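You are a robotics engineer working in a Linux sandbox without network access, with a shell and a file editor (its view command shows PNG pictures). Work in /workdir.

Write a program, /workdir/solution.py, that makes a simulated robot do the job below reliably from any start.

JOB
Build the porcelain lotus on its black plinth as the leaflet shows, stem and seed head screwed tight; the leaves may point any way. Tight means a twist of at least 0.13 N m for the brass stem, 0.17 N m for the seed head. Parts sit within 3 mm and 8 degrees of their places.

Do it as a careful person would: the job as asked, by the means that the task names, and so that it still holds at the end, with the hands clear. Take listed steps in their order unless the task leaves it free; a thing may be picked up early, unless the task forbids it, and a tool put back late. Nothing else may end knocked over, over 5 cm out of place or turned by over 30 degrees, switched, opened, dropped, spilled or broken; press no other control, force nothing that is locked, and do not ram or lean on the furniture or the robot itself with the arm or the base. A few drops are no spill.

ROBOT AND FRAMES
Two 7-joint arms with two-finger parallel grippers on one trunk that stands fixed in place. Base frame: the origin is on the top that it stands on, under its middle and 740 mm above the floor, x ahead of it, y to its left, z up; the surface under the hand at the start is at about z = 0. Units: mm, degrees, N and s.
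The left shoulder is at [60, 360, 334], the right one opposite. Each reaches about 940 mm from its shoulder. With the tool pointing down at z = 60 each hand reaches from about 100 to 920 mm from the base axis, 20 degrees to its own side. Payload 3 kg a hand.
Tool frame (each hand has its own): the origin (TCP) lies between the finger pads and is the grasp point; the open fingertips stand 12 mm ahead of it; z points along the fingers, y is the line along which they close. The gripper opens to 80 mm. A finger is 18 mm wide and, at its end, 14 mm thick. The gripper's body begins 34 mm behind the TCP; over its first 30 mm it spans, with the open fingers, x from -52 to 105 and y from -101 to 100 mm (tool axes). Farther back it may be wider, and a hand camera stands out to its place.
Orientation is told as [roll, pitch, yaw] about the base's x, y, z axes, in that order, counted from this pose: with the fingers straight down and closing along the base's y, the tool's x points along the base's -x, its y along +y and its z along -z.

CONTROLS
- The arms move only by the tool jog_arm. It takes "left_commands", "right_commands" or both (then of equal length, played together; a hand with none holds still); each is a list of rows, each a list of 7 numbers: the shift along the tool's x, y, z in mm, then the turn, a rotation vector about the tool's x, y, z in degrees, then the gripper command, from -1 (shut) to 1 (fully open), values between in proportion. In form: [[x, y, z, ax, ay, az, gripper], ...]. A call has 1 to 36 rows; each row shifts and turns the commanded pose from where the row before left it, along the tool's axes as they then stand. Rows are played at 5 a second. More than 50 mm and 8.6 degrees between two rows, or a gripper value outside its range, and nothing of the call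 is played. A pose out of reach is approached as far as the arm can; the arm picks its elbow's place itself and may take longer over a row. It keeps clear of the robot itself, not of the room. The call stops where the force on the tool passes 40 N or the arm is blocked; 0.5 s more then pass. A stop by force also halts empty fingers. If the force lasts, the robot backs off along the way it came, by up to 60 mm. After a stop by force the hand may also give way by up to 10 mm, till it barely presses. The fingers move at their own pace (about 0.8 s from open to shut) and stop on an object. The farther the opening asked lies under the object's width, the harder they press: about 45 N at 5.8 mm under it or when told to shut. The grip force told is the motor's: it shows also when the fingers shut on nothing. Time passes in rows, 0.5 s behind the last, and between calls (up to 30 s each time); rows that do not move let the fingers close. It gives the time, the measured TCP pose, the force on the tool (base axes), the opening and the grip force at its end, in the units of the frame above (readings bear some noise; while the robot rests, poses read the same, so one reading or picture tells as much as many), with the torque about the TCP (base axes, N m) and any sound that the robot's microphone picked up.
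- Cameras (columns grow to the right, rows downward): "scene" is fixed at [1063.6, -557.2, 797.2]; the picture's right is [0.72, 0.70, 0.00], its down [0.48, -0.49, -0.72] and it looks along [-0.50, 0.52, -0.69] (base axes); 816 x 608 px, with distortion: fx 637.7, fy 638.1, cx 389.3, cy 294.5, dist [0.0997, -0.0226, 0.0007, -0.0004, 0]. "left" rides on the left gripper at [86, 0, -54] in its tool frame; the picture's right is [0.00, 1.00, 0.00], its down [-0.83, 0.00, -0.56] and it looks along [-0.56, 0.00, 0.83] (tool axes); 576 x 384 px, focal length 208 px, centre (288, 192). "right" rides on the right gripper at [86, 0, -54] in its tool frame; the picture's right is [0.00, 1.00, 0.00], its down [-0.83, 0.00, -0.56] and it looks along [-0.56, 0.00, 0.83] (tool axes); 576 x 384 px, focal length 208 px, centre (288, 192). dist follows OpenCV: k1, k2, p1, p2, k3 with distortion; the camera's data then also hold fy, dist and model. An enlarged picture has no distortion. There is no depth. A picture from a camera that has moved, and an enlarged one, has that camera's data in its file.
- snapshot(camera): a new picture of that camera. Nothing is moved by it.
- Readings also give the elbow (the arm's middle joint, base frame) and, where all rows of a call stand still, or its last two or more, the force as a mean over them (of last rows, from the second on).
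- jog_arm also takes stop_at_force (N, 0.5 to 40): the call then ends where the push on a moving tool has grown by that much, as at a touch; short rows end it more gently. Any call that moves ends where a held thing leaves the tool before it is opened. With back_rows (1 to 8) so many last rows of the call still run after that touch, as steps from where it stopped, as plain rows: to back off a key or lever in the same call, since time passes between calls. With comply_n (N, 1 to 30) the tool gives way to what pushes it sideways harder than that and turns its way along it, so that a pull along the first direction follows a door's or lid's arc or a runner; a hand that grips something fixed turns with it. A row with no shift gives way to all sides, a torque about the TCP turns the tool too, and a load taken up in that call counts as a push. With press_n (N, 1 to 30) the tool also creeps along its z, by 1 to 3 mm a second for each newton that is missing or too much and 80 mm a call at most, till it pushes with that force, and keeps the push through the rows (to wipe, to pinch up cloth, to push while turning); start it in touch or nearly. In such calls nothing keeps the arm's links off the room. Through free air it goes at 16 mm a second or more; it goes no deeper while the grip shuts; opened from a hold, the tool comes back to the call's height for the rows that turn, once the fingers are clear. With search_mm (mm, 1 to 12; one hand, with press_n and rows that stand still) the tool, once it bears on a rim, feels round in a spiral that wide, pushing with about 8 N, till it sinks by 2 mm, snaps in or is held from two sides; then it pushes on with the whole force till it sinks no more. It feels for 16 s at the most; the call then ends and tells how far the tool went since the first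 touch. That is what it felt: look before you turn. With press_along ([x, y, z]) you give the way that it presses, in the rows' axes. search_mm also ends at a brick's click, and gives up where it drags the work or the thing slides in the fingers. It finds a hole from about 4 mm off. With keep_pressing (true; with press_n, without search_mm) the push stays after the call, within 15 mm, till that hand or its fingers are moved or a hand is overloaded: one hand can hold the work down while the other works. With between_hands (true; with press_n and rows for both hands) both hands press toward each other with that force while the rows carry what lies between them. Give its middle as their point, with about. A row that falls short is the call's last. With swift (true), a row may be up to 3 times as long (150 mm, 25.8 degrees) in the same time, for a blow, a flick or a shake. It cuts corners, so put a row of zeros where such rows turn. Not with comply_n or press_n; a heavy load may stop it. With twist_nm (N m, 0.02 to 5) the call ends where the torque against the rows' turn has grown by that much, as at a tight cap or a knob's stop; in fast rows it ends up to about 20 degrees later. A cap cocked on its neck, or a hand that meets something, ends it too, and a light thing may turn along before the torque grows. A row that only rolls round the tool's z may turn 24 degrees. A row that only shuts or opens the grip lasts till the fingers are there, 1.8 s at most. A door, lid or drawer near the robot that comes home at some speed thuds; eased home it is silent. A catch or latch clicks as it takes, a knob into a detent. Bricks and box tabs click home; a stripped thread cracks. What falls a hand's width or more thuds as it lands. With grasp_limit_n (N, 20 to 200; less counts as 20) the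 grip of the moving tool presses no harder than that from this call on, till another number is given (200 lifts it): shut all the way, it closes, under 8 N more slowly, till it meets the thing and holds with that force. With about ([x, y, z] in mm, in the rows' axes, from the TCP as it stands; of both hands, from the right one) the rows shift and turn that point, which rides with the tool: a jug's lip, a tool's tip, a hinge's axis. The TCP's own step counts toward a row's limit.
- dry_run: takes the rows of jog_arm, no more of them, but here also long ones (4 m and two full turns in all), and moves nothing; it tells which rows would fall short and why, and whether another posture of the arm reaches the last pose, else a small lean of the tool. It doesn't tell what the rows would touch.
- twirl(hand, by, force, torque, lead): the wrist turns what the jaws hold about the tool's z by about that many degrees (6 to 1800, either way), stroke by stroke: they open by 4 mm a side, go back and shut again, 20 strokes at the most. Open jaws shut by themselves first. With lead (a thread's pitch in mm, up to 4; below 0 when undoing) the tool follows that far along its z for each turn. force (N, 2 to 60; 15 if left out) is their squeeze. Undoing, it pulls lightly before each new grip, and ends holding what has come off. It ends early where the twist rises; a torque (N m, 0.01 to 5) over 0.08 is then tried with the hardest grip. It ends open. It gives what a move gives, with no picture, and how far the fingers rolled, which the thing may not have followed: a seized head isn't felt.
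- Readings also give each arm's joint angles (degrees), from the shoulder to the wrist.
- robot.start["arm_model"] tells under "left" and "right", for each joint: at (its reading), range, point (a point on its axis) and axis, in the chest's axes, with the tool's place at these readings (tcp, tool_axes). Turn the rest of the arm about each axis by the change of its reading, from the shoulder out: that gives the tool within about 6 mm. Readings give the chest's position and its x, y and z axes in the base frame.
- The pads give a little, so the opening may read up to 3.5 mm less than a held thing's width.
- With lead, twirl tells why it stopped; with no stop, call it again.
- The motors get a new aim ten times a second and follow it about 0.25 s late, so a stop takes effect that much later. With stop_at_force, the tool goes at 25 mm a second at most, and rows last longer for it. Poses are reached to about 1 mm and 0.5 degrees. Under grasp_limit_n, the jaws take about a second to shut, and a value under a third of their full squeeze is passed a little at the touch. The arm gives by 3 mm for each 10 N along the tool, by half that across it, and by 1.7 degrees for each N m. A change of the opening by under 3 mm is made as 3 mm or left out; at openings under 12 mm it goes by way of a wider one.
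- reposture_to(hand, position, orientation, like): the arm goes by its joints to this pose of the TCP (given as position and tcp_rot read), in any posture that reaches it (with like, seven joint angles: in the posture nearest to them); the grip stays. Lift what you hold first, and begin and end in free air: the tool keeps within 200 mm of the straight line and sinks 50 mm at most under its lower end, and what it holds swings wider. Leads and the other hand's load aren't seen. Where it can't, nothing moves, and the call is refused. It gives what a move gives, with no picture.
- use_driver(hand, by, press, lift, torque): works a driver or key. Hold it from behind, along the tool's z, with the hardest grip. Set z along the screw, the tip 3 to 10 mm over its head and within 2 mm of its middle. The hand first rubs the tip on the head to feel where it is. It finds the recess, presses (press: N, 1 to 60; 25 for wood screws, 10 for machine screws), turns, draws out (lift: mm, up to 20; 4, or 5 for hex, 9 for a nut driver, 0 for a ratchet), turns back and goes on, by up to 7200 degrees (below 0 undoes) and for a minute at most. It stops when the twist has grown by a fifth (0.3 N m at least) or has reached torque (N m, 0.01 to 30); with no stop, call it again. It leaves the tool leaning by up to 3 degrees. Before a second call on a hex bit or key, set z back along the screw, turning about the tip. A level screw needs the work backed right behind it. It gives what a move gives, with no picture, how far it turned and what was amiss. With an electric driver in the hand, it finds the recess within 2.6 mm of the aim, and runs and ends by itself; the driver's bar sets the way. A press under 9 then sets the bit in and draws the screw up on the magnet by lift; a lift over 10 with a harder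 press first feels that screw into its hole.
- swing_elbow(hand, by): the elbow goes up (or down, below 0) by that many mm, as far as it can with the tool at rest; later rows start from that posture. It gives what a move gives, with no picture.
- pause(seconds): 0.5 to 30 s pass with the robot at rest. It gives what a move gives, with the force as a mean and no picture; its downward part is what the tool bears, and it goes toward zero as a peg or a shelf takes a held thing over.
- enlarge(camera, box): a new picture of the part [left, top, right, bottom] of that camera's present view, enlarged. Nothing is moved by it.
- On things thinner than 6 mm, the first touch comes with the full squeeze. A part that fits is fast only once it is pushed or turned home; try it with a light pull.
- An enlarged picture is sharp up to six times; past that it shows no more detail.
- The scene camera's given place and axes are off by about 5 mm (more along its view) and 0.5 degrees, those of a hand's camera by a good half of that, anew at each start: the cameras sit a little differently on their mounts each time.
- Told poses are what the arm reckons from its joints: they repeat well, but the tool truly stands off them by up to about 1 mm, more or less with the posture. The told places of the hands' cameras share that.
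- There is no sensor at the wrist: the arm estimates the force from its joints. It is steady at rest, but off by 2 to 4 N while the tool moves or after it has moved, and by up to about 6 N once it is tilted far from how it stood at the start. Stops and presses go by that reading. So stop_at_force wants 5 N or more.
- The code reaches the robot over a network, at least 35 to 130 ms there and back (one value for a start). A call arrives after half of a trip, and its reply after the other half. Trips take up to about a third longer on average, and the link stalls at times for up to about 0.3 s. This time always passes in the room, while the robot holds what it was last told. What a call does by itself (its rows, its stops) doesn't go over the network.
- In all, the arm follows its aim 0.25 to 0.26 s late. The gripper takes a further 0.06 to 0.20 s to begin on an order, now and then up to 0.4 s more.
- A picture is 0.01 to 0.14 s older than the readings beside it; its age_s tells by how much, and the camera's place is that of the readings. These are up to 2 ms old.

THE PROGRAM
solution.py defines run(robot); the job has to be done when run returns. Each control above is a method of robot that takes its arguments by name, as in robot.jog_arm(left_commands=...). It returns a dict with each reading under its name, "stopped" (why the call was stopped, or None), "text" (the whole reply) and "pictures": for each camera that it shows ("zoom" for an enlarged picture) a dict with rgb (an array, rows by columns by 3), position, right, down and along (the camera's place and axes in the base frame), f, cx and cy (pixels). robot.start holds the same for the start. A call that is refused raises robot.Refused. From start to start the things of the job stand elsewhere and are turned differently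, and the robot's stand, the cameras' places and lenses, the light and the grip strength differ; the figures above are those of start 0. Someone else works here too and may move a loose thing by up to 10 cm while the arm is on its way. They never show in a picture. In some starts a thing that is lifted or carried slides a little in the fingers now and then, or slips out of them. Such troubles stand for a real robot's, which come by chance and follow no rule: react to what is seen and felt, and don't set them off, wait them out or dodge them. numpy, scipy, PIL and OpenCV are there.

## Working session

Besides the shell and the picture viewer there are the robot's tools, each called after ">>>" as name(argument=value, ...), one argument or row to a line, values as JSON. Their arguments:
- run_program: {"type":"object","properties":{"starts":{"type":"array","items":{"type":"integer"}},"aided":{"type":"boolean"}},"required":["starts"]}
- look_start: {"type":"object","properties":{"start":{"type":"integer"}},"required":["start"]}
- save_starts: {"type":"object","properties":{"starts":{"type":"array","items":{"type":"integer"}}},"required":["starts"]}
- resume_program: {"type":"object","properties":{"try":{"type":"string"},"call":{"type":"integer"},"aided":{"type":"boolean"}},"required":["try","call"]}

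Start 0 reads:
clock: 0.0
left_position: [501.0, 215.8, 322.2]
left_tcp_rot: [0.0, -0.1, 0.0]
left_force: [0.0, 0.0, 0.0]
left_ft_torque: [0.0, 0.0, 0.0]
left_width: 80.0
left_grasp_force: 0.0
left_joint angles: [8.8, -13.8, 8.9, 135.3, 2.5, 58.3, 16.1]
left_elbow: [62.0, 347.0, 660.0]
right_position: [549.6, -296.5, 344.7]
right_tcp_rot: [-0.1, 0.1, 0.0]
right_force: [0.0, 0.0, 0.0]
right_ft_torque: [0.0, 0.0, 0.0]
right_width: 80.0
right_grasp_force: 0.1
right_joint angles: [3.1, -9.7, 4.2, 127.6, 0.7, 62.1, 6.8]
right_elbow: [87.9, -352.9, 658.9]
chest position: [0.2, 0.0, 333.9]
chest axes: [[1.0, 0.0, 0.0], [0.0, 1.0, 0.0], [0.0, 0.0, 1.0]]
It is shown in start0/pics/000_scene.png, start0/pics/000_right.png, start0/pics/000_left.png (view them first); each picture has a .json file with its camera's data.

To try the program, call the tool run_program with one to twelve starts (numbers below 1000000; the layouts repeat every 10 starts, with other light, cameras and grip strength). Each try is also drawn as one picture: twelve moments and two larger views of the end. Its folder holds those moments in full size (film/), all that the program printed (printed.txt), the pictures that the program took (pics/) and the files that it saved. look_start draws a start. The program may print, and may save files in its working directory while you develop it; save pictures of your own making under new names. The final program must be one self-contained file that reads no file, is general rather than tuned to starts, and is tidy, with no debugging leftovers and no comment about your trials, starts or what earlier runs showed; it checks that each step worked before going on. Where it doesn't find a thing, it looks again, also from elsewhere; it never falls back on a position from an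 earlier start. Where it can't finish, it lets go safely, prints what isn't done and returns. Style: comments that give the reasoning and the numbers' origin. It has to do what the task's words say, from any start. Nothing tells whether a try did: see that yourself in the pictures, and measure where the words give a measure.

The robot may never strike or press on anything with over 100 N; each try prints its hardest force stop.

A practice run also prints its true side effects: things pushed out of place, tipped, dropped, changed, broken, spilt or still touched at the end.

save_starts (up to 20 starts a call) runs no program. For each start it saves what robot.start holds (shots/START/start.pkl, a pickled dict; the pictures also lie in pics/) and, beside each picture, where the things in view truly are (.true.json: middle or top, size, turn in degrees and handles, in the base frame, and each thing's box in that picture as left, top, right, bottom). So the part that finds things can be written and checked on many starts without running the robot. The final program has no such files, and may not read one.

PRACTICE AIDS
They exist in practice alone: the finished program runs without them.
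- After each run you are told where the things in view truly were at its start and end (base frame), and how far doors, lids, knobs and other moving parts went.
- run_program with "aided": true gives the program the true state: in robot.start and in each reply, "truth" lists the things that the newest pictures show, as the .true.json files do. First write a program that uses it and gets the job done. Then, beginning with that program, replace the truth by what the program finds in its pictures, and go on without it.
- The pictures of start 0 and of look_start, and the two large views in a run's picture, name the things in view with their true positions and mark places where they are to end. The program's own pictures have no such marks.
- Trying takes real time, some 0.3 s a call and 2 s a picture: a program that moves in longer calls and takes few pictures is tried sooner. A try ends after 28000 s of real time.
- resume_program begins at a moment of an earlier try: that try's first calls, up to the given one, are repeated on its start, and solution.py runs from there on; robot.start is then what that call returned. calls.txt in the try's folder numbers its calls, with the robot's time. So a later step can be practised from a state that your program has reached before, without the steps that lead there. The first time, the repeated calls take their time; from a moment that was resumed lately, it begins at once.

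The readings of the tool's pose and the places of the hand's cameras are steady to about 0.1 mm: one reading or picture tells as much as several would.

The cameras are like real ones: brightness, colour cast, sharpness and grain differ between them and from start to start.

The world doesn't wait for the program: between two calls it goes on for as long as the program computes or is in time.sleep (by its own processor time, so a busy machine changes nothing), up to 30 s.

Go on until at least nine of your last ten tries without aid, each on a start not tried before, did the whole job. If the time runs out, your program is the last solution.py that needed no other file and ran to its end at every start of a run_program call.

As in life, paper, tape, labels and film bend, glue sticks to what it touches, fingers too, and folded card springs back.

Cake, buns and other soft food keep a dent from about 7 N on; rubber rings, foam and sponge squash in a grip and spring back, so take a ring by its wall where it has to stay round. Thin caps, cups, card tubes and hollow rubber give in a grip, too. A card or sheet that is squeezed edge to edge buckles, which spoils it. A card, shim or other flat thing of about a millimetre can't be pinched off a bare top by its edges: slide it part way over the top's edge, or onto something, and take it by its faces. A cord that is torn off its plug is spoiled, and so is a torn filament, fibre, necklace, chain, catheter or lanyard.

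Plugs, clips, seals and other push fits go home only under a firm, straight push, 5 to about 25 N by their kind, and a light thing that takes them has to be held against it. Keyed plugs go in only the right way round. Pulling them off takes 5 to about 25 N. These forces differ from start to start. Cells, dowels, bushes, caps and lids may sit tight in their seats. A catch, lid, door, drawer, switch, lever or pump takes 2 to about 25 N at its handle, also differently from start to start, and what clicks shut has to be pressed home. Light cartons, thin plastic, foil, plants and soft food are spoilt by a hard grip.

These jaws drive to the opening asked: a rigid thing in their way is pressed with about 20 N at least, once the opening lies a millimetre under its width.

```bash
cd /workdir; ls -laR . | head -50; cat start0/pics/*.json; nproc; free -g; python3 -c "import cv2, scipy, numpy; print(cv2.__version__, scipy.__version__, numpy.__version__)"
```

```text
.:
total 16
drwxr-xr-x  4 agent agent 4096 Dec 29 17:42 .
drwxr-xr-x 22 root  root  4096 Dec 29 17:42 ..
drwxr-xr-x  2 agent agent 4096 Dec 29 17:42 pics
drwxr-xr-x  3 agent agent 4096 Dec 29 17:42 start0

./pics:
total 8
drwxr-xr-x 2 agent agent 4096 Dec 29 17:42 .
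drwxr-xr-x 4 agent agent 4096 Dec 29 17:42 ..

./start0:
total 12
drwxr-xr-x 3 agent agent 4096 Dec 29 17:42 .
drwxr-xr-x 4 agent agent 4096 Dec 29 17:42 ..
drwxr-xr-x 2 agent agent 4096 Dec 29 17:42 pics

./start0/pics:
total 1412
drwxr-xr-x 2 agent agent   4096 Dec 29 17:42 .
drwxr-xr-x 3 agent agent   4096 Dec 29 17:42 ..
-rw-r--r-- 1 agent agent    193 Jan  1  1970 000_left.json
-rw-r--r-- 1 agent agent 344054 Jan  1  1970 000_left.png
-rw-r--r-- 1 agent agent    194 Jan  1  1970 000_right.json
-rw-r--r-- 1 agent agent 323983 Jan  1  1970 000_right.png
-rw-r--r-- 1 agent agent    275 Jan  1  1970 000_scene.json
-rw-r--r-- 1 agent agent 753633 Jan  1  1970 000_scene.png
{"position": [414.2, 215.7, 377.3], "right": [0.0011, 1.0, 0.0006], "down": [0.8268, -0.0013, 0.5624], "along": [0.5624, -0.0001, -0.8268], "f": 207.7, "cx": 288.0, "cy": 192.0, "age_s": 0.017}{"position": [463.8, -296.5, 399.2], "right": [0.0001, 1.0, -0.0007], "down": [0.8287, 0.0003, 0.5599], "along": [0.5599, -0.0007, -0.8287], "f": 207.7, "cx": 288.0, "cy": 192.0, "age_s": 0.022}{"position": [1063.6, -557.2, 797.2], "right": [0.7165, 0.6976, 0.0], "down": [0.4816, -0.4945, -0.7236], "along": [-0.5048, 0.5184, -0.6903], "f": 637.7, "cx": 389.3, "cy": 294.5, "fy": 638.1, "dist": [0.0997, -0.0226, 0.0007, -0.0004, 0], "model": "radial", "age_s": 0.032}2
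               total        used        free      shared  buff/cache   available
Mem:               3           0           3           0           0           3
Swap:              0           0           0
4.12.0 1.16.1 2.3.5
```

View /workdir/start0/pics/000_scene.png

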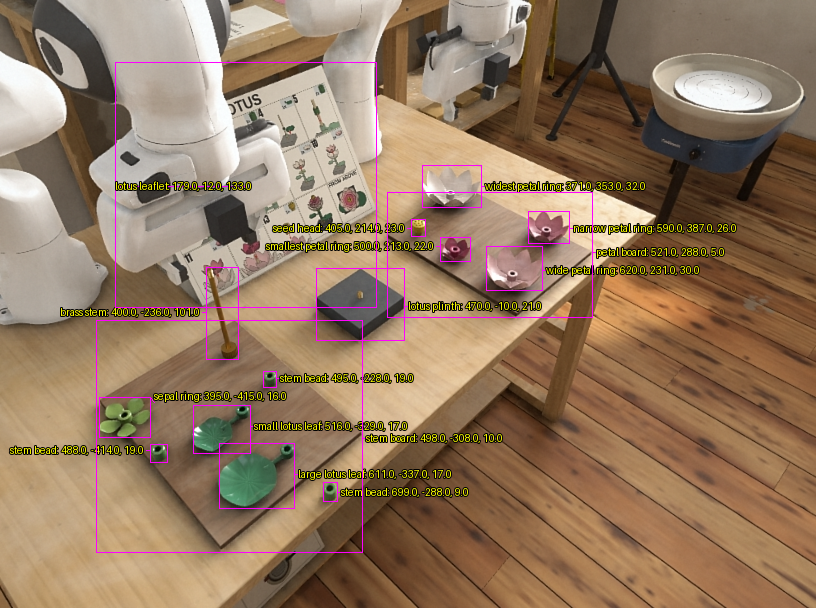

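View /workdir/start0/pics/000_right.png

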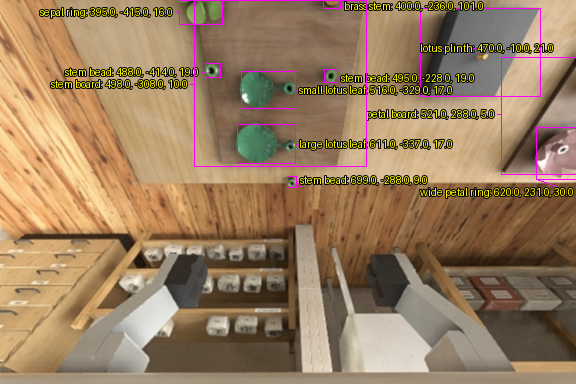

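View /workdir/start0/pics/000_left.png

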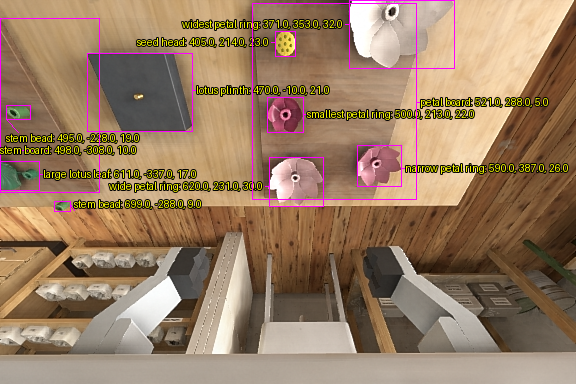

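>>> save_starts(
  starts=[0,1,2,3,4,5,6,7,8,9,10,11,12,13,14,15,16,17,18,19],
)

```text
shots/0: start.pkl, pics/000_scene.true.json, pics/000_right.true.json, pics/000_left.true.json
shots/1: start.pkl, pics/000_scene.true.json, pics/000_right.true.json, pics/000_left.true.json
shots/2: start.pkl, pics/000_scene.true.json, pics/000_right.true.json, pics/000_left.true.json
shots/3: start.pkl, pics/000_scene.true.json, pics/000_right.true.json, pics/000_left.true.json
shots/4: start.pkl, pics/000_scene.true.json, pics/000_right.true.json, pics/000_left.true.json
shots/5: start.pkl, pics/000_scene.true.json, pics/000_right.true.json, pics/000_left.true.json
shots/6: start.pkl, pics/000_scene.true.json, pics/000_right.true.json, pics/000_left.true.json
shots/7: start.pkl, pics/000_scene.true.json, pics/000_right.true.json, pics/000_left.true.json
shots/8: start.pkl, pics/000_scene.true.json, pics/000_right.true.json, pics/000_left.true.json
shots/9: start.pkl, pics/000_scene.true.json, pics/000_right.true.json, pics/000_left.true.json
shots/10: start.pkl, pics/000_scene.true.json, pics/000_right.true.json, pics/000_left.true.json
shots/11: start.pkl, pics/000_scene.true.json, pics/000_right.true.json, pics/000_left.true.json
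shots/12: start.pkl, pics/000_scene.true.json, pics/000_right.true.json, pics/000_left.true.json
shots/13: start.pkl, pics/000_scene.true.json, pics/000_right.true.json, pics/000_left.true.json
shots/14: start.pkl, pics/000_scene.true.json, pics/000_right.true.json, pics/000_left.true.json
shots/15: start.pkl, pics/000_scene.true.json, pics/000_right.true.json, pics/000_left.true.json
shots/16: start.pkl, pics/000_scene.true.json, pics/000_right.true.json, pics/000_left.true.json
shots/17: start.pkl, pics/000_scene.true.json, pics/000_right.true.json, pics/000_left.true.json
shots/18: start.pkl, pics/000_scene.true.json, pics/000_right.true.json, pics/000_left.true.json
shots/19: start.pkl, pics/000_scene.true.json, pics/000_right.true.json, pics/000_left.true.json
```

```bash
cd /workdir; ls shots/0 shots/0/pics; cat shots/0/pics/000_scene.true.json; python3 -c "
import pickle
d=pickle.load(open('shots/0/start.pkl','rb'))
for k,v in d.items():
    if k=='pictures':
        for c,p in v.items(): print(c,{a:(b if a!='rgb' else b.shape) for a,b in p.items()})
    else: print(k,v)
"; pip list 2>/dev/null
```

```text
shots/0:
pics
start.pkl

shots/0/pics:
000_left.json
000_left.png
000_left.true.json
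000_right.json
000_right.png
000_right.true.json
000_scene.json
000_scene.png
000_scene.true.json
{"time_s": 0.0, "things": [{"name": "lotus plinth", "centre": [470.0, -10.0, 21.0], "size": [110.0, 110.0, 41.0], "yaw": 90.0, "tilt": 0, "foot_top_z": [0.0, 41.0], "box": [316, 268, 404, 340]}, {"name": "stem bead", "centre": [699.0, -288.0, 9.0], "size": [18.0, 18.0, 18.0], "yaw": -77.0, "tilt": 0, "foot_top_z": [0.0, 18.0], "box": [323, 482, 337, 501]}, {"name": "large lotus leaf", "centre": [611.0, -337.0, 17.0], "size": [111.0, 75.0, 14.0], "yaw": -93.0, "tilt": 0, "foot_top_z": [10.0, 24.0], "box": [219, 443, 294, 508]}, {"name": "stem bead", "centre": [488.0, -414.0, 19.0], "size": [18.0, 18.0, 18.0], "yaw": -119.0, "tilt": 0, "foot_top_z": [10.0, 28.0], "box": [150, 444, 167, 462]}, {"name": "small lotus leaf", "centre": [516.0, -329.0, 17.0], "size": [89.0, 54.0, 14.0], "yaw": -87.0, "tilt": 0, "foot_top_z": [10.0, 24.0], "box": [193, 405, 250, 453]}, {"name": "stem bead", "centre": [495.0, -228.0, 19.0], "size": [18.0, 18.0, 18.0], "yaw": 89.0, "tilt": 0, "foot_top_z": [10.0, 28.0], "box": [263, 371, 276, 387]}, {"name": "sepal ring", "centre": [395.0, -415.0, 16.0], "size": [66.0, 69.0, 12.0], "yaw": -170.0, "tilt": 0, "foot_top_z": [10.0, 22.0], "box": [99, 397, 150, 437]}, {"name": "widest petal ring", "centre": [371.0, 353.0, 32.0], "size": [124.0, 124.0, 43.0], "yaw": -42.0, "tilt": 0, "foot_top_z": [10.0, 53.0], "box": [422, 165, 481, 207]}, {"name": "wide petal ring", "centre": [620.0, 231.0, 30.0], "size": [104.0, 104.0, 39.0], "yaw": 99.0, "tilt": 0, "foot_top_z": [10.0, 49.0], "box": [486, 246, 542, 290]}, {"name": "narrow petal ring", "centre": [590.0, 387.0, 26.0], "size": [78.0, 80.0, 32.0], "yaw": 85.0, "tilt": 0, "foot_top_z": [10.0, 42.0], "box": [528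, 211, 569, 243]}, {"name": "smallest petal ring", "centre": [500.0, 213.0, 22.0], "size": [58.0, 53.0, 24.0], "yaw": 89.0, "tilt": 0, "foot_top_z": [10.0, 34.0], "box": [440, 237, 470, 261]}, {"name": "brass stem", "centre": [400.0, -236.0, 101.0], "size": [24.0, 24.0, 181.0], "yaw": 179.0, "tilt": 0, "foot_top_z": [10.0, 191.0], "box": [206, 267, 238, 359]}, {"name": "seed head", "centre": [405.0, 214.0, 23.0], "size": [27.0, 27.0, 26.0], "yaw": 179.0, "tilt": 0, "foot_top_z": [10.0, 36.0], "box": [411, 219, 425, 236]}, {"name": "petal board", "centre": [521.0, 288.0, 5.0], "size": [240.0, 320.0, 10.0], "yaw": 89.0, "tilt": 0, "foot_top_z": [0.0, 10.0], "box": [387, 192, 592, 317]}, {"name": "stem board", "centre": [498.0, -308.0, 10.0], "size": [240.0, 320.0, 20.0], "yaw": 89.0, "tilt": 0, "foot_top_z": [0.0, 20.0], "box": [96, 320, 362, 552]}, {"name": "lotus leaflet", "centre": [179.0, 12.0, 133.0], "size": [420.0, 193.0, 265.0], "yaw": 88.0, "tilt": 0, "foot_top_z": [0.0, 265.0], "box": [115, 62, 376, 307]}]}stopped None
text clock: 0.0
left_position: [501.0, 215.8, 322.2]
left_tcp_rot: [0.0, -0.1, 0.0]
left_force: [0.0, 0.0, 0.0]
left_ft_torque: [0.0, 0.0, 0.0]
left_width: 80.0
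left_grasp_force: 0.0
left_joint angles: [8.8, -13.8, 8.9, 135.3, 2.5, 58.3, 16.1]
left_elbow: [62.0, 347.0, 660.0]
right_position: [549.6, -296.5, 344.7]
right_tcp_rot: [-0.1, 0.1, 0.0]
right_force: [0.0, 0.0, 0.0]
right_ft_torque: [0.0, 0.0, 0.0]
right_width: 80.0
right_grasp_force: 0.1
right_joint angles: [3.1, -9.7, 4.2, 127.6, 0.7, 62.1, 6.8]
right_elbow: [87.9, -352.9, 658.9]
chest position: [0.2, 0.0, 333.9]
chest axes: [[1.0, 0.0, 0.0], [0.0, 1.0, 0.0], [0.0, 0.0, 1.0]]
clock 0.0
left_position [501.0, 215.8, 322.2]
left_tcp_rot [0.0, -0.1, 0.0]
left_force [0.0, 0.0, 0.0]
left_ft_torque [0.0, 0.0, 0.0]
left_width 80.0
left_grasp_force 0.0
left_joint angles [8.8, -13.8, 8.9, 135.3, 2.5, 58.3, 16.1]
left_elbow [62.0, 347.0, 660.0]
right_position [549.6, -296.5, 344.7]
right_tcp_rot [-0.1, 0.1, 0.0]
right_force [0.0, 0.0, 0.0]
right_ft_torque [0.0, 0.0, 0.0]
right_width 80.0
right_grasp_force 0.1
right_joint angles [3.1, -9.7, 4.2, 127.6, 0.7, 62.1, 6.8]
right_elbow [87.9, -352.9, 658.9]
chest position [0.2, 0.0, 333.9]
chest axes [[1.0, 0.0, 0.0], [0.0, 1.0, 0.0], [0.0, 0.0, 1.0]]
scene {'position': array([1063.6, -557.2,  797.2]), 'right': array([0.7165, 0.6976, 0.    ]), 'down': array([ 0.4816, -0.4945, -0.7236]), 'along': array([-0.5048,  0.5184, -0.6903]), 'f': 637.7, 'cx': 389.3, 'cy': 294.5, 'fy': 638.1, 'dist': array([ 0.0997, -0.0226,  0.0007, -0.0004,  0.    ]), 'model': 'radial', 'age_s': 0.032, 'rgb': (608, 816, 3)}
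right {'position': array([ 463.8, -296.5,  399.2]), 'right': array([ 1.e-04,  1.e+00, -7.e-04]), 'down': array([8.287e-01, 3.000e-04, 5.599e-01]), 'along': array([ 5.599e-01, -7.000e-04, -8.287e-01]), 'f': 207.7, 'cx': 288.0, 'cy': 192.0, 'age_s': 0.022, 'rgb': (384, 576, 3)}
left {'position': array([414.2, 215.7, 377.3]), 'right': array([1.1e-03, 1.0e+00, 6.0e-04]), 'down': array([ 0.8268, -0.0013,  0.5624]), 'along': array([ 5.624e-01, -1.000e-04, -8.268e-01]), 'f': 207.7, 'cx': 288.0, 'cy': 192.0, 'age_s': 0.017, 'rgb': (384, 576, 3)}
arm_model {'left': {'at': [8.83, -13.84, 8.89, 135.32, 2.45, 58.32, 16.13], 'range': [[-164.0, 164.0], [-99.0, 99.0], [-164.0, 164.0], [6.0, 174.0], [-164.0, 164.0], [-33.0, 179.0], [-209.0, 119.0]], 'point': [[60.0, 360.0, 0.0], [60.0, 360.0, 0.0], [-14.7, 371.6, 306.9], [61.6, 346.8, 326.4], [416.1, 240.4, 195.3], [416.1, 240.4, 195.3], [500.8, 215.9, 88.3]], 'axis': [[0.0, 0.0, -1.0], [0.1535, 0.9882, 0.0], [0.2363, -0.0367, -0.971], [0.3, 0.9532, 0.037], [-0.8179, 0.237, 0.5242], [0.2787, 0.9604, 0.0005], [-0.0012, -0.0002, 1.0]], 'slides': [False, False, False, False, False, False, False], 'tcp': [500.9, 215.9, -11.7], 'tool_axes': [[-1.0, 0.0008, -0.0012], [0.0008, 1.0, 0.0002], [0.0012, 0.0002, -1.0]]}, 'right': {'at': [3.07, -9.65, 4.16, 127.62, 0.72, 62.13, 6.82], 'range': [[-164.0, 164.0], [-99.0, 99.0], [-164.0, 164.0], [6.0, 174.0], [-164.0, 164.0], [-33.0, 179.0], [-209.0, 119.0]], 'point': [[60.0, -360.0, 0.0], [60.0, -360.0, 0.0], [7.1, -362.8, 311.6], [87.8, -352.5, 325.4], [462.8, -306.7, 218.0], [462.8, -306.7, 218.0], [549.9, -296.4, 110.8]], 'axis': [[0.0, 0.0, 1.0], [-0.0535, 0.9986, 0.0], [-0.1675, -0.009, 0.9858], [-0.1247, 0.9921, -0.0122], [0.8768, 0.1044, -0.4694], [-0.1189, 0.9929, -0.0011], [-0.002, -0.0013, -1.0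]], 'slides': [False, False, False, False, False, False, False], 'tcp': [549.7, -296.5, 10.8], 'tool_axes': [[-1.0, -0.0002, 0.002], [-0.0002, 1.0, -0.0013], [-0.002, -0.0013, -1.0]]}}
```

```bash
cd /workdir; mkdir -p work; python3 -c "
import cv2, numpy as np
for k in range(2):
    ims=[cv2.imread(f'shots/{i}/pics/000_scene.png') for i in range(1+k*4,5+k*4)]
    print([i.shape for i in ims])
    cv2.imwrite(f'work/m{k}.png',np.vstack([np.hstack(ims[:2]),np.hstack(ims[2:])]))
"
```

```text
[(608, 816, 3), (608, 816, 3), (608, 816, 3), (608, 816, 3)]
[(608, 816, 3), (608, 816, 3), (608, 816, 3), (608, 816, 3)]
```

View /workdir/work/m0.png

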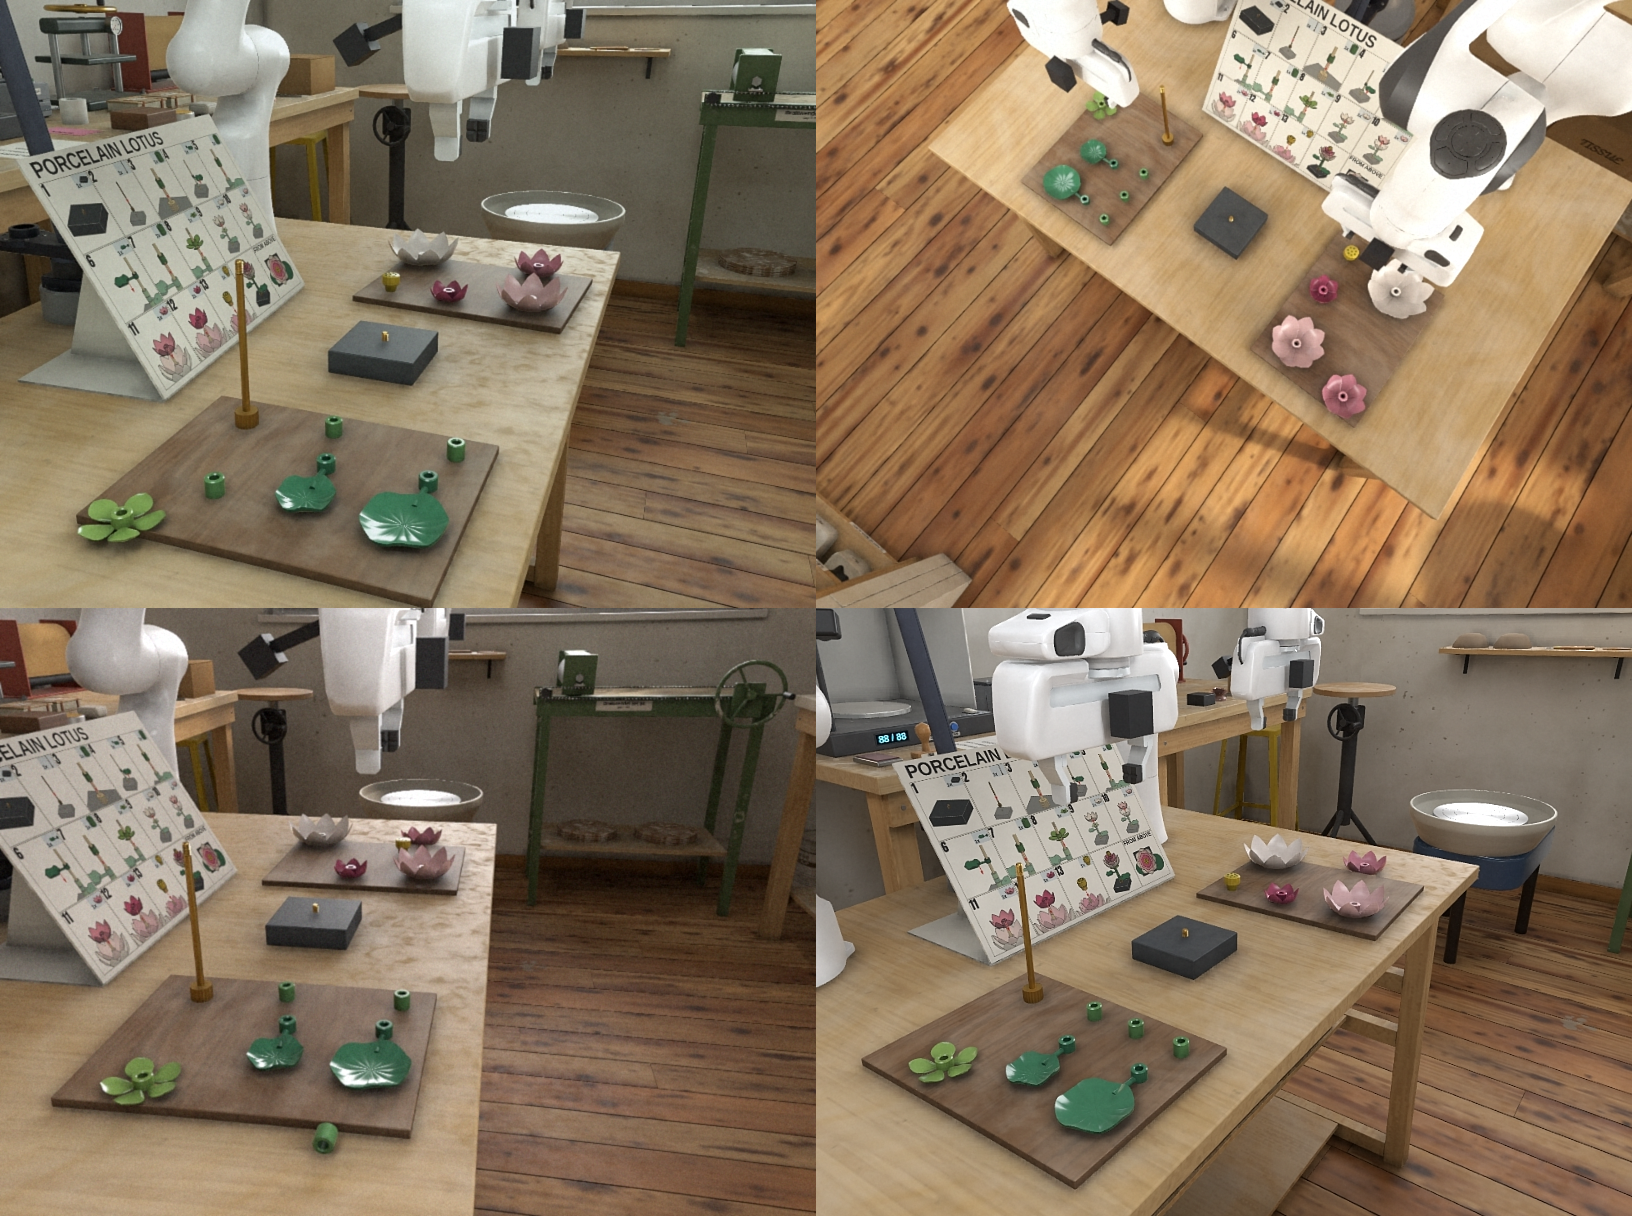

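View /workdir/work/m1.png

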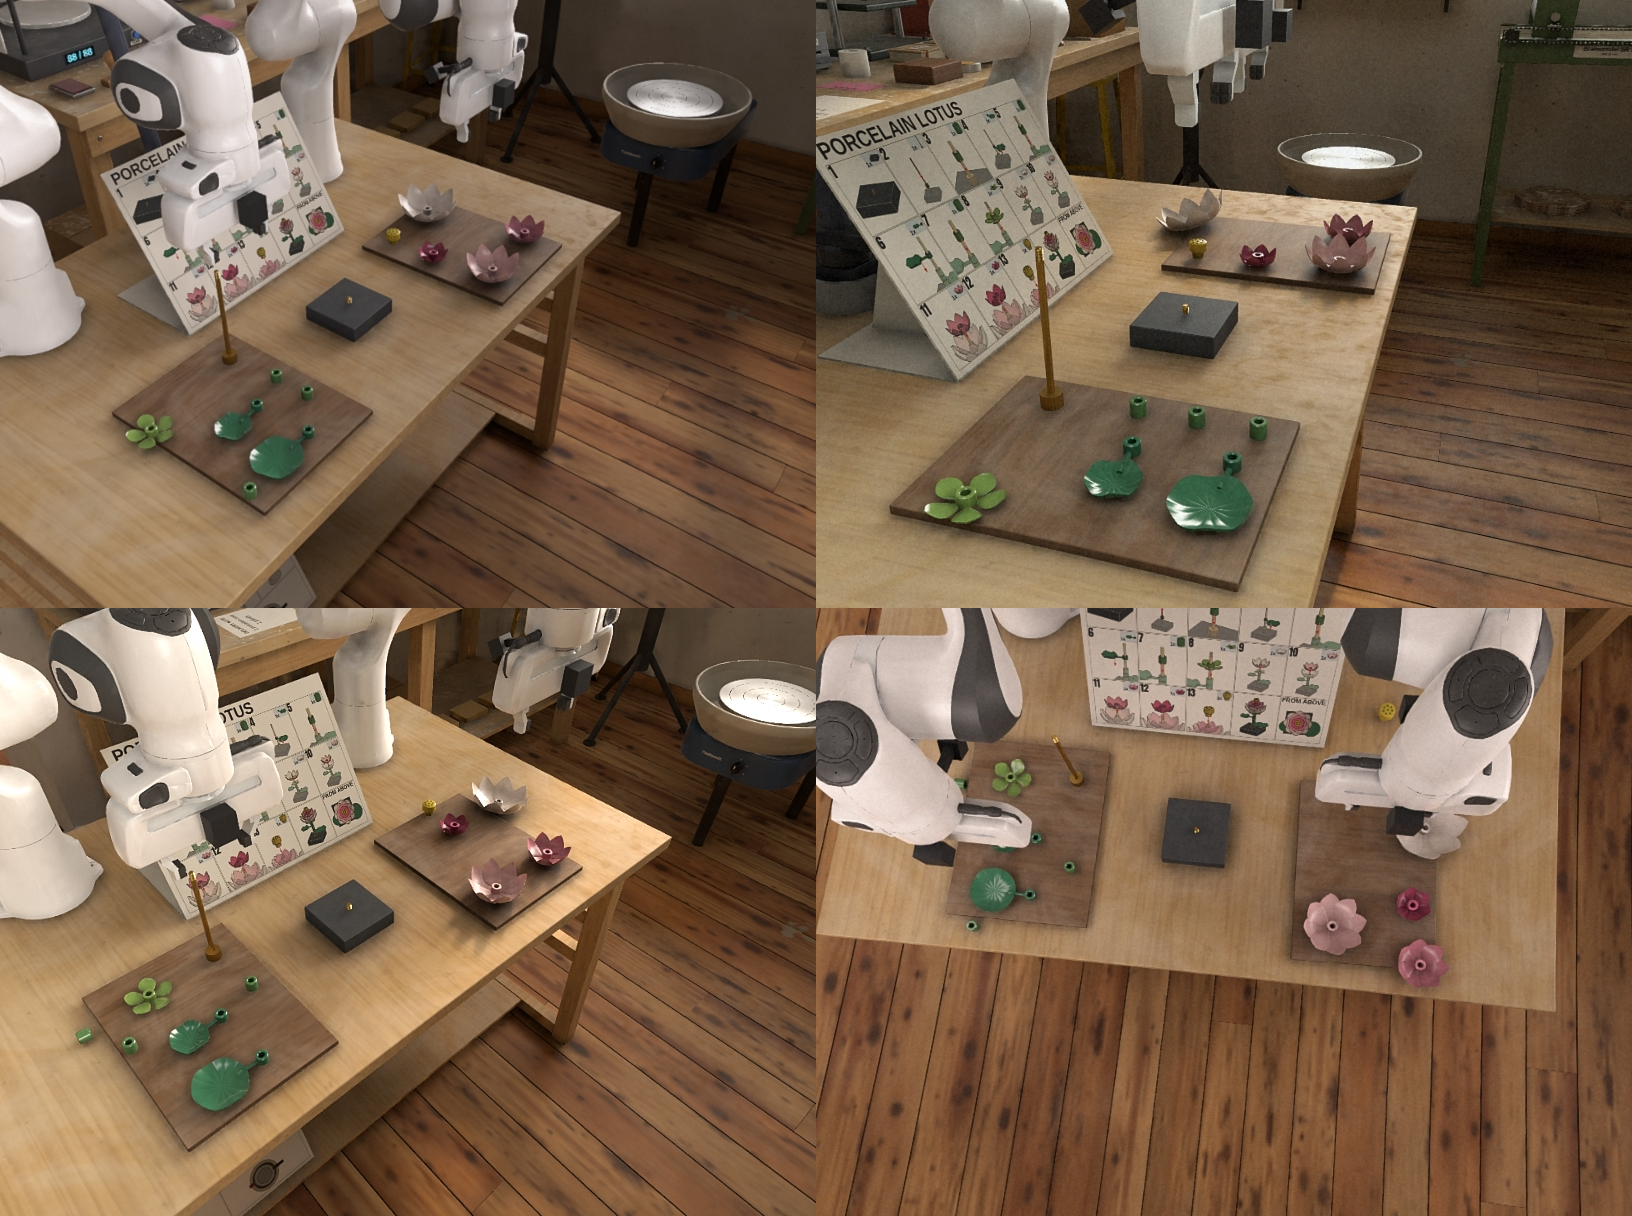

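```bash
cd /workdir; python3 -c "
import json,pickle
for i in range(20):
    t=json.load(open(f'shots/{i}/pics/000_scene.true.json'))
    d=pickle.load(open(f'shots/{i}/start.pkl','rb'))
    print('==',i,d['left_position'],d['right_position'],d['scene']['position'],d['chest position'])
    if i<11:
      print('; '.join(f\"{x['name']} {[int(v) for v in x['centre']]} {int(x['yaw'])}\" + (f\" {x['size']}\" if i<3 else '') for x in sorted(t['things'],key=lambda x:x['name'])))
"
```

```text
Traceback (most recent call last):
  File "<string>", line 6, in <module>
    print('==',i,d['left_position'],d['right_position'],d['scene']['position'],d['chest position'])
                                                        ~^^^^^^^^^
KeyError: 'scene'
```

```bash
cd /workdir; python3 -c "
import json,pickle
for i in range(20):
    T={}
    d=pickle.load(open(f'shots/{i}/start.pkl','rb'))
    t=json.load(open(f'shots/{i}/pics/000_scene.true.json'))
    print('==',i,d['left_position'],d['right_position'],d['pictures']['scene']['position'],d['chest position'])
    if i<11:
      print('; '.join(f\"{x['name'].replace(' petal ring','').replace('lotus ','')} {[int(v) for v in x['centre']]} y{int(x['yaw'])}\" + (f\" TILT{x['tilt']} {x['foot_top_z']}\" if x['tilt'] else '') for x in sorted(t['things'],key=lambda x:x['name'])))
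"; python3 -m pip list 2>/dev/null; which gcc g++ cc
```

```text
== 0 [501.0, 215.8, 322.2] [549.6, -296.5, 344.7] [1063.6 -557.2  797.2] [0.2, 0.0, 333.9]
brass stem [400, -236, 101] y179; large leaf [611, -337, 17] y-93; leaflet [179, 12, 133] y88; plinth [470, -10, 21] y90; narrow [590, 387, 26] y85; petal board [521, 288, 5] y89; seed head [405, 214, 23] y179; sepal ring [395, -415, 16] y-170; small leaf [516, -329, 17] y-87; smallest [500, 213, 22] y89; stem bead [699, -288, 9] y-77; stem bead [488, -414, 19] y-119; stem bead [495, -228, 19] y89; stem board [498, -308, 10] y89; wide [620, 231, 30] y99; widest [371, 353, 32] y-42
== 1 [595.4, 264.0, 340.4] [626.4, -261.4, 331.6] [ 793.1 -908.5  432.4] [-0.0, 0.1, 333.9]
brass stem [395, -230, 101] y180; large leaf [609, -326, 17] y-92; plinth [470, -10, 21] y90; narrow [593, 393, 26] y-163; petal board [515, 293, 5] y86; seed head [395, 226, 23] y176; sepal ring [382, -416, 16] y93; small leaf [513, -320, 17] y-86; smallest [490, 220, 22] y86; stem bead [620, -220, 19] y90; stem bead [432, -355, 19] y125; stem bead [490, -220, 19] y90; stem board [495, -300, 10] y90; wide [611, 232, 30] y96; widest [397, 389, 32] y162
== 2 [484.7, 301.1, 299.8] [519.6, -224.9, 293.7] [ 878.   273.7 1068.6] [0.1, -0.0, 334.2]
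brass stem [395, -180, 101] y180; large leaf [609, -276, 17] y-92; leaflet [190, 40, 133] y90; plinth [470, 40, 21] y90; narrow [631, 412, 26] y-168; petal board [502, 346, 5] y89; seed head [386, 273, 23] y179; sepal ring [413, -347, 16] y-122; small leaf [513, -270, 17] y-86; smallest [481, 271, 22] y89; stem bead [620, -170, 19] y90; stem bead [555, -170, 19] y90; stem bead [490, -170, 19] y90; stem board [495, -250, 10] y90; wide [601, 289, 30] y99; widest [400, 386, 32] y79
== 3 [594.8, 247.4, 328.7] [615.4, -329.7, 312.5] [ 715.9 -919.6  411.8] [-0.1, 0.0, 333.9]
brass stem [395, -230, 101] y180; large leaf [609, -326, 17] y-92; plinth [470, -10, 21] y90; narrow [568, 432, 17] y72 TILT6 [-5.0, 38.0]; petal board [495, 280, 5] y90; seed head [544, 342, 23] y116; sepal ring [408, -397, 16] y-92; small leaf [513, -320, 17] y-86; smallest [475, 205, 22] y90; stem bead [620, -220, 19] y90; stem bead [587, -439, 9] y1 TILT90 [-4.0, 21.0]; stem bead [490, -220, 19] y90; stem board [495, -300, 10] y90; wide [595, 225, 30] y100; widest [380, 388, 32] y-177
== 4 [473.9, 219.9, 308.7] [564.0, -263.2, 319.4] [1021.7 -747.8  477. ] [0.2, -0.2, 333.9]
brass stem [395, -230, 101] y180; large leaf [608, -327, 17] y-92; leaflet [174, 17, 133] y90; plinth [470, -10, 21] y90; narrow [544, 456, 16] y98; petal board [513, 299, 5] y93; seed head [402, 219, 23] y-177; sepal ring [425, -383, 16] y-69; small leaf [512, -321, 17] y-86; smallest [497, 223, 22] y93; stem bead [620, -220, 19] y90; stem bead [555, -220, 19] y90; stem bead [490, -220, 19] y90; stem board [495, -300, 10] y90; wide [615, 249, 30] y103; widest [400, 373, 32] y-63
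== 5 [567.7, 231.5, 307.0] [475.0, -252.4, 290.0] [1218.8 -899.9  914.2] [-0.0, -0.0, 334.0]
brass stem [395, -230, 101] y180; large leaf [609, -326, 17] y-92; leaflet [190, -10, 133] y90; plinth [470, -10, 21] y90; narrow [598, 389, 26] y158; petal board [514, 292, 5] y91; seed head [400, 215, 23] y-179; sepal ring [423, -416, 16] y-57; small leaf [513, -320, 17] y-86; smallest [495, 217, 22] y91; stem bead [620, -411, 19] y-144; stem bead [555, -220, 19] y90; stem bead [490, -220, 19] y90; stem board [495, -300, 10] y90; wide [615, 238, 30] y101; widest [392, 345, 32] y-157
== 6 [498.6, 217.5, 297.8] [565.5, -171.7, 343.5] [ 785.7 -846.5  485.6] [-0.0, 0.1, 334.0]
brass stem [395, -180, 101] y180; large leaf [609, -276, 17] y-92; leaflet [172, 56, 133] y89; plinth [470, 40, 21] y90; narrow [617, 430, 26] y79; petal board [523, 353, 5] y91; seed head [409, 276, 23] y-179; sepal ring [401, -350, 16] y-57; small leaf [513, -270, 17] y-86; smallest [504, 277, 22] y91; stem bead [620, -170, 19] y90; stem bead [555, -170, 19] y90; stem bead [490, -170, 19] y90; stem board [495, -250, 10] y90; wide [624, 299, 30] y101; widest [351, 420, 29] y-151 TILT21 [-21.0, 79.0]
== 7 [606.6, 258.0, 350.5] [507.7, -238.5, 302.8] [1121.  -488.4  820.3] [0.1, -0.1, 334.1]
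brass stem [395, -230, 101] y180; large leaf [609, -326, 17] y-92; leaflet [190, -10, 133] y90; plinth [470, -10, 21] y90; narrow [595, 366, 26] y-59; petal board [495, 280, 5] y90; seed head [346, 299, 23] y57; sepal ring [405, -342, 16] y90; small leaf [513, -320, 17] y-86; smallest [419, 299, 22] y99; stem bead [403, -445, 9] y-5 TILT90 [-2.0, 19.0]; stem bead [471, -406, 19] y-91; stem bead [490, -220, 19] y90; stem board [495, -300, 10] y90; wide [595, 225, 30] y100; widest [417, 433, 24] y164 TILT9 [-10.0, 58.0]
== 8 [504.0, 243.8, 339.0] [589.6, -294.0, 305.9] [ 796.9   46.9 1126.5] [0.1, -0.1, 334.2]
brass stem [395, -230, 101] y180; large leaf [609, -326, 17] y-92; plinth [470, -10, 21] y90; narrow [659, 382, 26] y-119; petal board [508, 288, 5] y92; seed head [215, 303, 13] y-70; sepal ring [405, -342, 16] y90; small leaf [513, -320, 17] y-86; smallest [560, 367, 22] y-171; stem bead [672, -370, 9] y-10; stem bead [555, -220, 19] y90; stem bead [424, -434, 9] y176 TILT90 [-2.0, 19.0]; stem board [495, -300, 10] y90; wide [610, 236, 30] y102; widest [424, 381, 32] y98
== 9 [541.2, 250.0, 258.5] [646.3, -231.9, 253.9] [ 812.  -908.1  438.2] [0.0, 0.1, 334.1]
brass stem [395, -230, 101] y180; large leaf [609, -326, 17] y-92; plinth [470, -10, 21] y90; narrow [607, 361, 26] y111; petal board [495, 280, 5] y90; seed head [380, 205, 23] y-180; sepal ring [410, -404, 16] y-56; small leaf [513, -320, 17] y-86; smallest [475, 205, 22] y90; stem bead [699, -323, 9] y-72; stem bead [555, -220, 19] y90; stem bead [521, -402, 19] y-126; stem board [495, -300, 10] y90; wide [595, 225, 30] y100; widest [374, 336, 32] y-167
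== 10 [497.1, 206.8, 345.1] [538.5, -288.4, 293.7] [1122.8 -605.7  689.9] [-0.1, -0.1, 334.1]
brass stem [400, -236, 101] y179; large leaf [611, -337, 17] y-93; plinth [470, -10, 21] y90; narrow [590, 387, 26] y85; petal board [521, 288, 5] y89; seed head [405, 214, 23] y179; sepal ring [395, -415, 16] y-170; small leaf [516, -329, 17] y-87; smallest [500, 213, 22] y89; stem bead [699, -288, 9] y-77; stem bead [488, -414, 19] y-119; stem bead [495, -228, 19] y89; stem board [498, -308, 10] y89; wide [620, 231, 30] y99; widest [371, 353, 32] y-42
== 11 [539.2, 183.5, 338.9] [598.2, -245.4, 268.5] [ 873.6 -884.1  429.9] [-0.1, -0.1, 334.0]
== 12 [611.5, 292.2, 312.7] [580.3, -247.1, 258.0] [ 732.7 -866.3  479.3] [0.0, 0.3, 333.8]
== 13 [572.4, 275.2, 336.3] [511.1, -218.6, 313.3] [1114.9 -622.7  667.8] [0.0, 0.0, 333.9]
== 14 [460.4, 238.9, 303.0] [519.9, -207.7, 267.9] [1099.2 -718.9  403.6] [-0.0, -0.2, 333.8]
== 15 [623.6, 313.1, 296.3] [532.1, -197.4, 329.4] [ 795.3 -938.3  347.7] [0.1, -0.0, 334.0]
== 16 [529.9, 269.2, 267.8] [532.8, -198.7, 252.4] [ 779.7 -845.5  493.9] [-0.1, 0.1, 333.9]
== 17 [522.9, 142.1, 336.8] [455.9, -251.5, 324.3] [1089.2 -458.3  869.4] [0.1, 0.0, 333.9]
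== 18 [588.8, 343.4, 317.8] [639.5, -275.0, 264.2] [1170.   590.9  654.5] [0.1, 0.0, 334.1]
== 19 [553.3, 231.3, 293.6] [482.8, -223.9, 282.2] [ 767.5 -101.8 1117.5] [-0.0, -0.1, 333.8]which: no gcc in (/usr/local/sbin:/usr/local/bin:/usr/sbin:/usr/bin:/sbin:/bin)
which: no g++ in (/usr/local/sbin:/usr/local/bin:/usr/sbin:/usr/bin:/sbin:/bin)
which: no cc in (/usr/local/sbin:/usr/local/bin:/usr/sbin:/usr/bin:/sbin:/bin)
```

>>> look_start(
  start=3,
)

```text
clock: 0.0
left_position: [594.8, 247.4, 328.7]
left_tcp_rot: [0.0, 0.0, 0.0]
left_force: [0.0, 0.0, 0.0]
left_ft_torque: [0.0, 0.0, 0.0]
left_width: 80.1
left_grasp_force: 0.0
left_joint angles: [7.1, 0.0, 4.8, 119.0, 0.0, 61.0, 11.9]
left_elbow: [140.8, 343.1, 650.1]
right_position: [615.4, -329.7, 312.5]
right_tcp_rot: [0.0, -0.1, -0.1]
right_force: [0.0, 0.0, 0.0]
right_ft_torque: [0.0, 0.0, 0.0]
right_width: 80.1
right_grasp_force: 0.0
right_joint angles: [4.8, 2.5, -1.7, 118.5, 0.1, 58.9, 3.1]
right_elbow: [156.0, -354.1, 645.9]
chest position: [-0.1, 0.0, 333.9]
chest axes: [[1.0, 0.0, 0.0], [0.0, 1.0, 0.0], [0.0, 0.0, 1.0]]
pictures: runs/002_start3/pics/000_scene.png, runs/002_start3/pics/000_right.png, runs/002_start3/pics/000_left.png
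```

View /workdir/runs/002_start3/pics/000_scene.png

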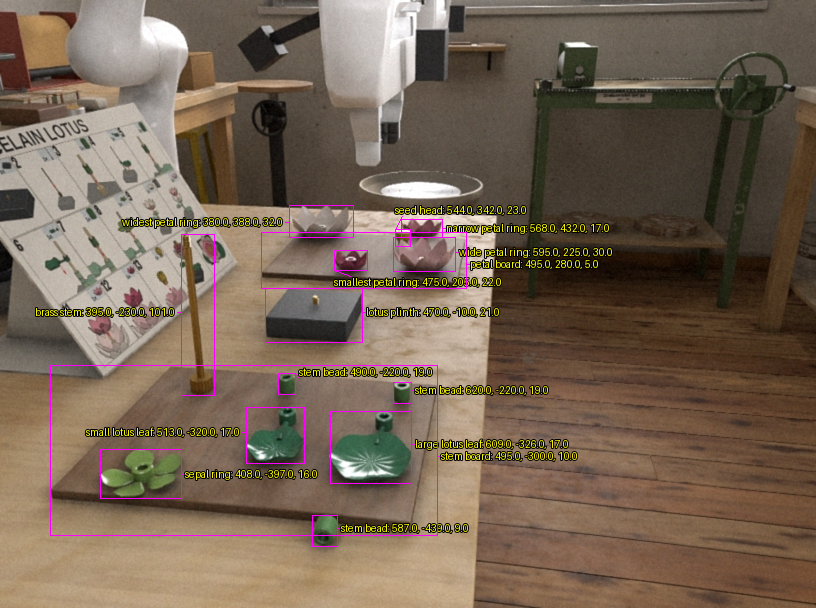

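```bash
cd /workdir; cat > work/base0.py <<'EOF'
import numpy as np, cv2, pickle, time
from scipy.spatial.transform import Rotation as Rot
R0=np.diag([-1.,1,-1])
def rpy2R(a): return Rot.from_euler('xyz',a,degrees=True).as_matrix()@R0
def R2rpy(R): return Rot.from_matrix(R@R0).as_euler('xyz',degrees=True)
class Bot:
    def __init__(s,robot):
        s.r=robot; s.last=robot.start; s.g={'left':1.,'right':1.}
    def pose(s,h):
        return np.array(s.last[h+'_position'],float), rpy2R(s.last[h+'_tcp_rot'])
    def rows(s,h,p,R,step=45,ang=8,g=None):
        p0,Rr=s.pose(h)
        if R is None: R=Rr
        rv=Rot.from_matrix(Rr.T@R).as_rotvec()
        n=int(max(1,np.ceil(np.linalg.norm(p-p0)/step),np.ceil(np.degrees(np.linalg.norm(rv))/ang)))
        out=[];Rc=Rr
        if g is not None: s.g[h]=g
        for i in range(n):
            out.append(list(Rc.T@(np.array(p)-p0)/n)+list(np.degrees(rv)/n)+[s.g[h]])
            Rc=Rc@Rot.from_rotvec(rv/n).as_matrix()
        return [[float(v) for v in r] for r in out]
    def move(s,h,p,R=None,step=45,g=None,**k):
        rows=s.rows(h,np.array(p,float),R,step,g=g)
        for i in range(0,len(rows),36):
            s.last=s.r.jog_arm(**{h+'_commands':rows[i:i+36]},**k)
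        print(h,'->',np.round(p,1),s.last[h+'_position'],s.last[h+'_tcp_rot'],s.last['stopped'],s.last[h+'_force'],s.last[h+'_width'],s.last[h+'_joint angles'])
        return s.last
def save(name,pic):
    pickle.dump(pic,open(name+'.pkl','wb'))
    cv2.imwrite(name+'.png',pic['rgb'][...,::-1])
EOF
cat work/base0.py > solution.py; cat >> solution.py <<'EOF'
def run(robot):
    b=Bot(robot)
    r=b.move('right',[450,-450,400],rpy2R([0,0,0]))
    print(r['text'], r.keys(), list(r['pictures'].keys()))
    t=time.time()
    r=robot.enlarge(camera='scene',box=[60,110,380,380]); print(r['text'],r.keys()); save('leaf_scene',r['pictures']['zoom'])
    print({k:v for k,v in r['pictures']['zoom'].items() if k!='rgb'},r['pictures']['zoom']['rgb'].shape)
    # face the leaflet with the left camera
    b.move('left',[480,100,330],rpy2R([0,0,0]))
    b.move('left',[480,17,250],rpy2R([0,45,0]))
    r=robot.snapshot(camera='left'); save('l1',r['pictures']['left']); print(r['text'])
    b.move('left',[430,17,200],rpy2R([0,80,0]))
    r=robot.snapshot(camera='left'); save('l2',r['pictures']['left'])
    for i,box in enumerate([[140,60,440,260],[140,60,290,160],[290,60,440,160],[140,160,290,260],[290,160,440,260]]):
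        r=robot.enlarge(camera='left',box=box); save(f'z{i}',r['pictures']['zoom'])
        print({k:v for k,v in r['pictures']['zoom'].items() if k!='rgb'},r['pictures']['zoom']['rgb'].shape)
EOF
```

```text
(no output)
```

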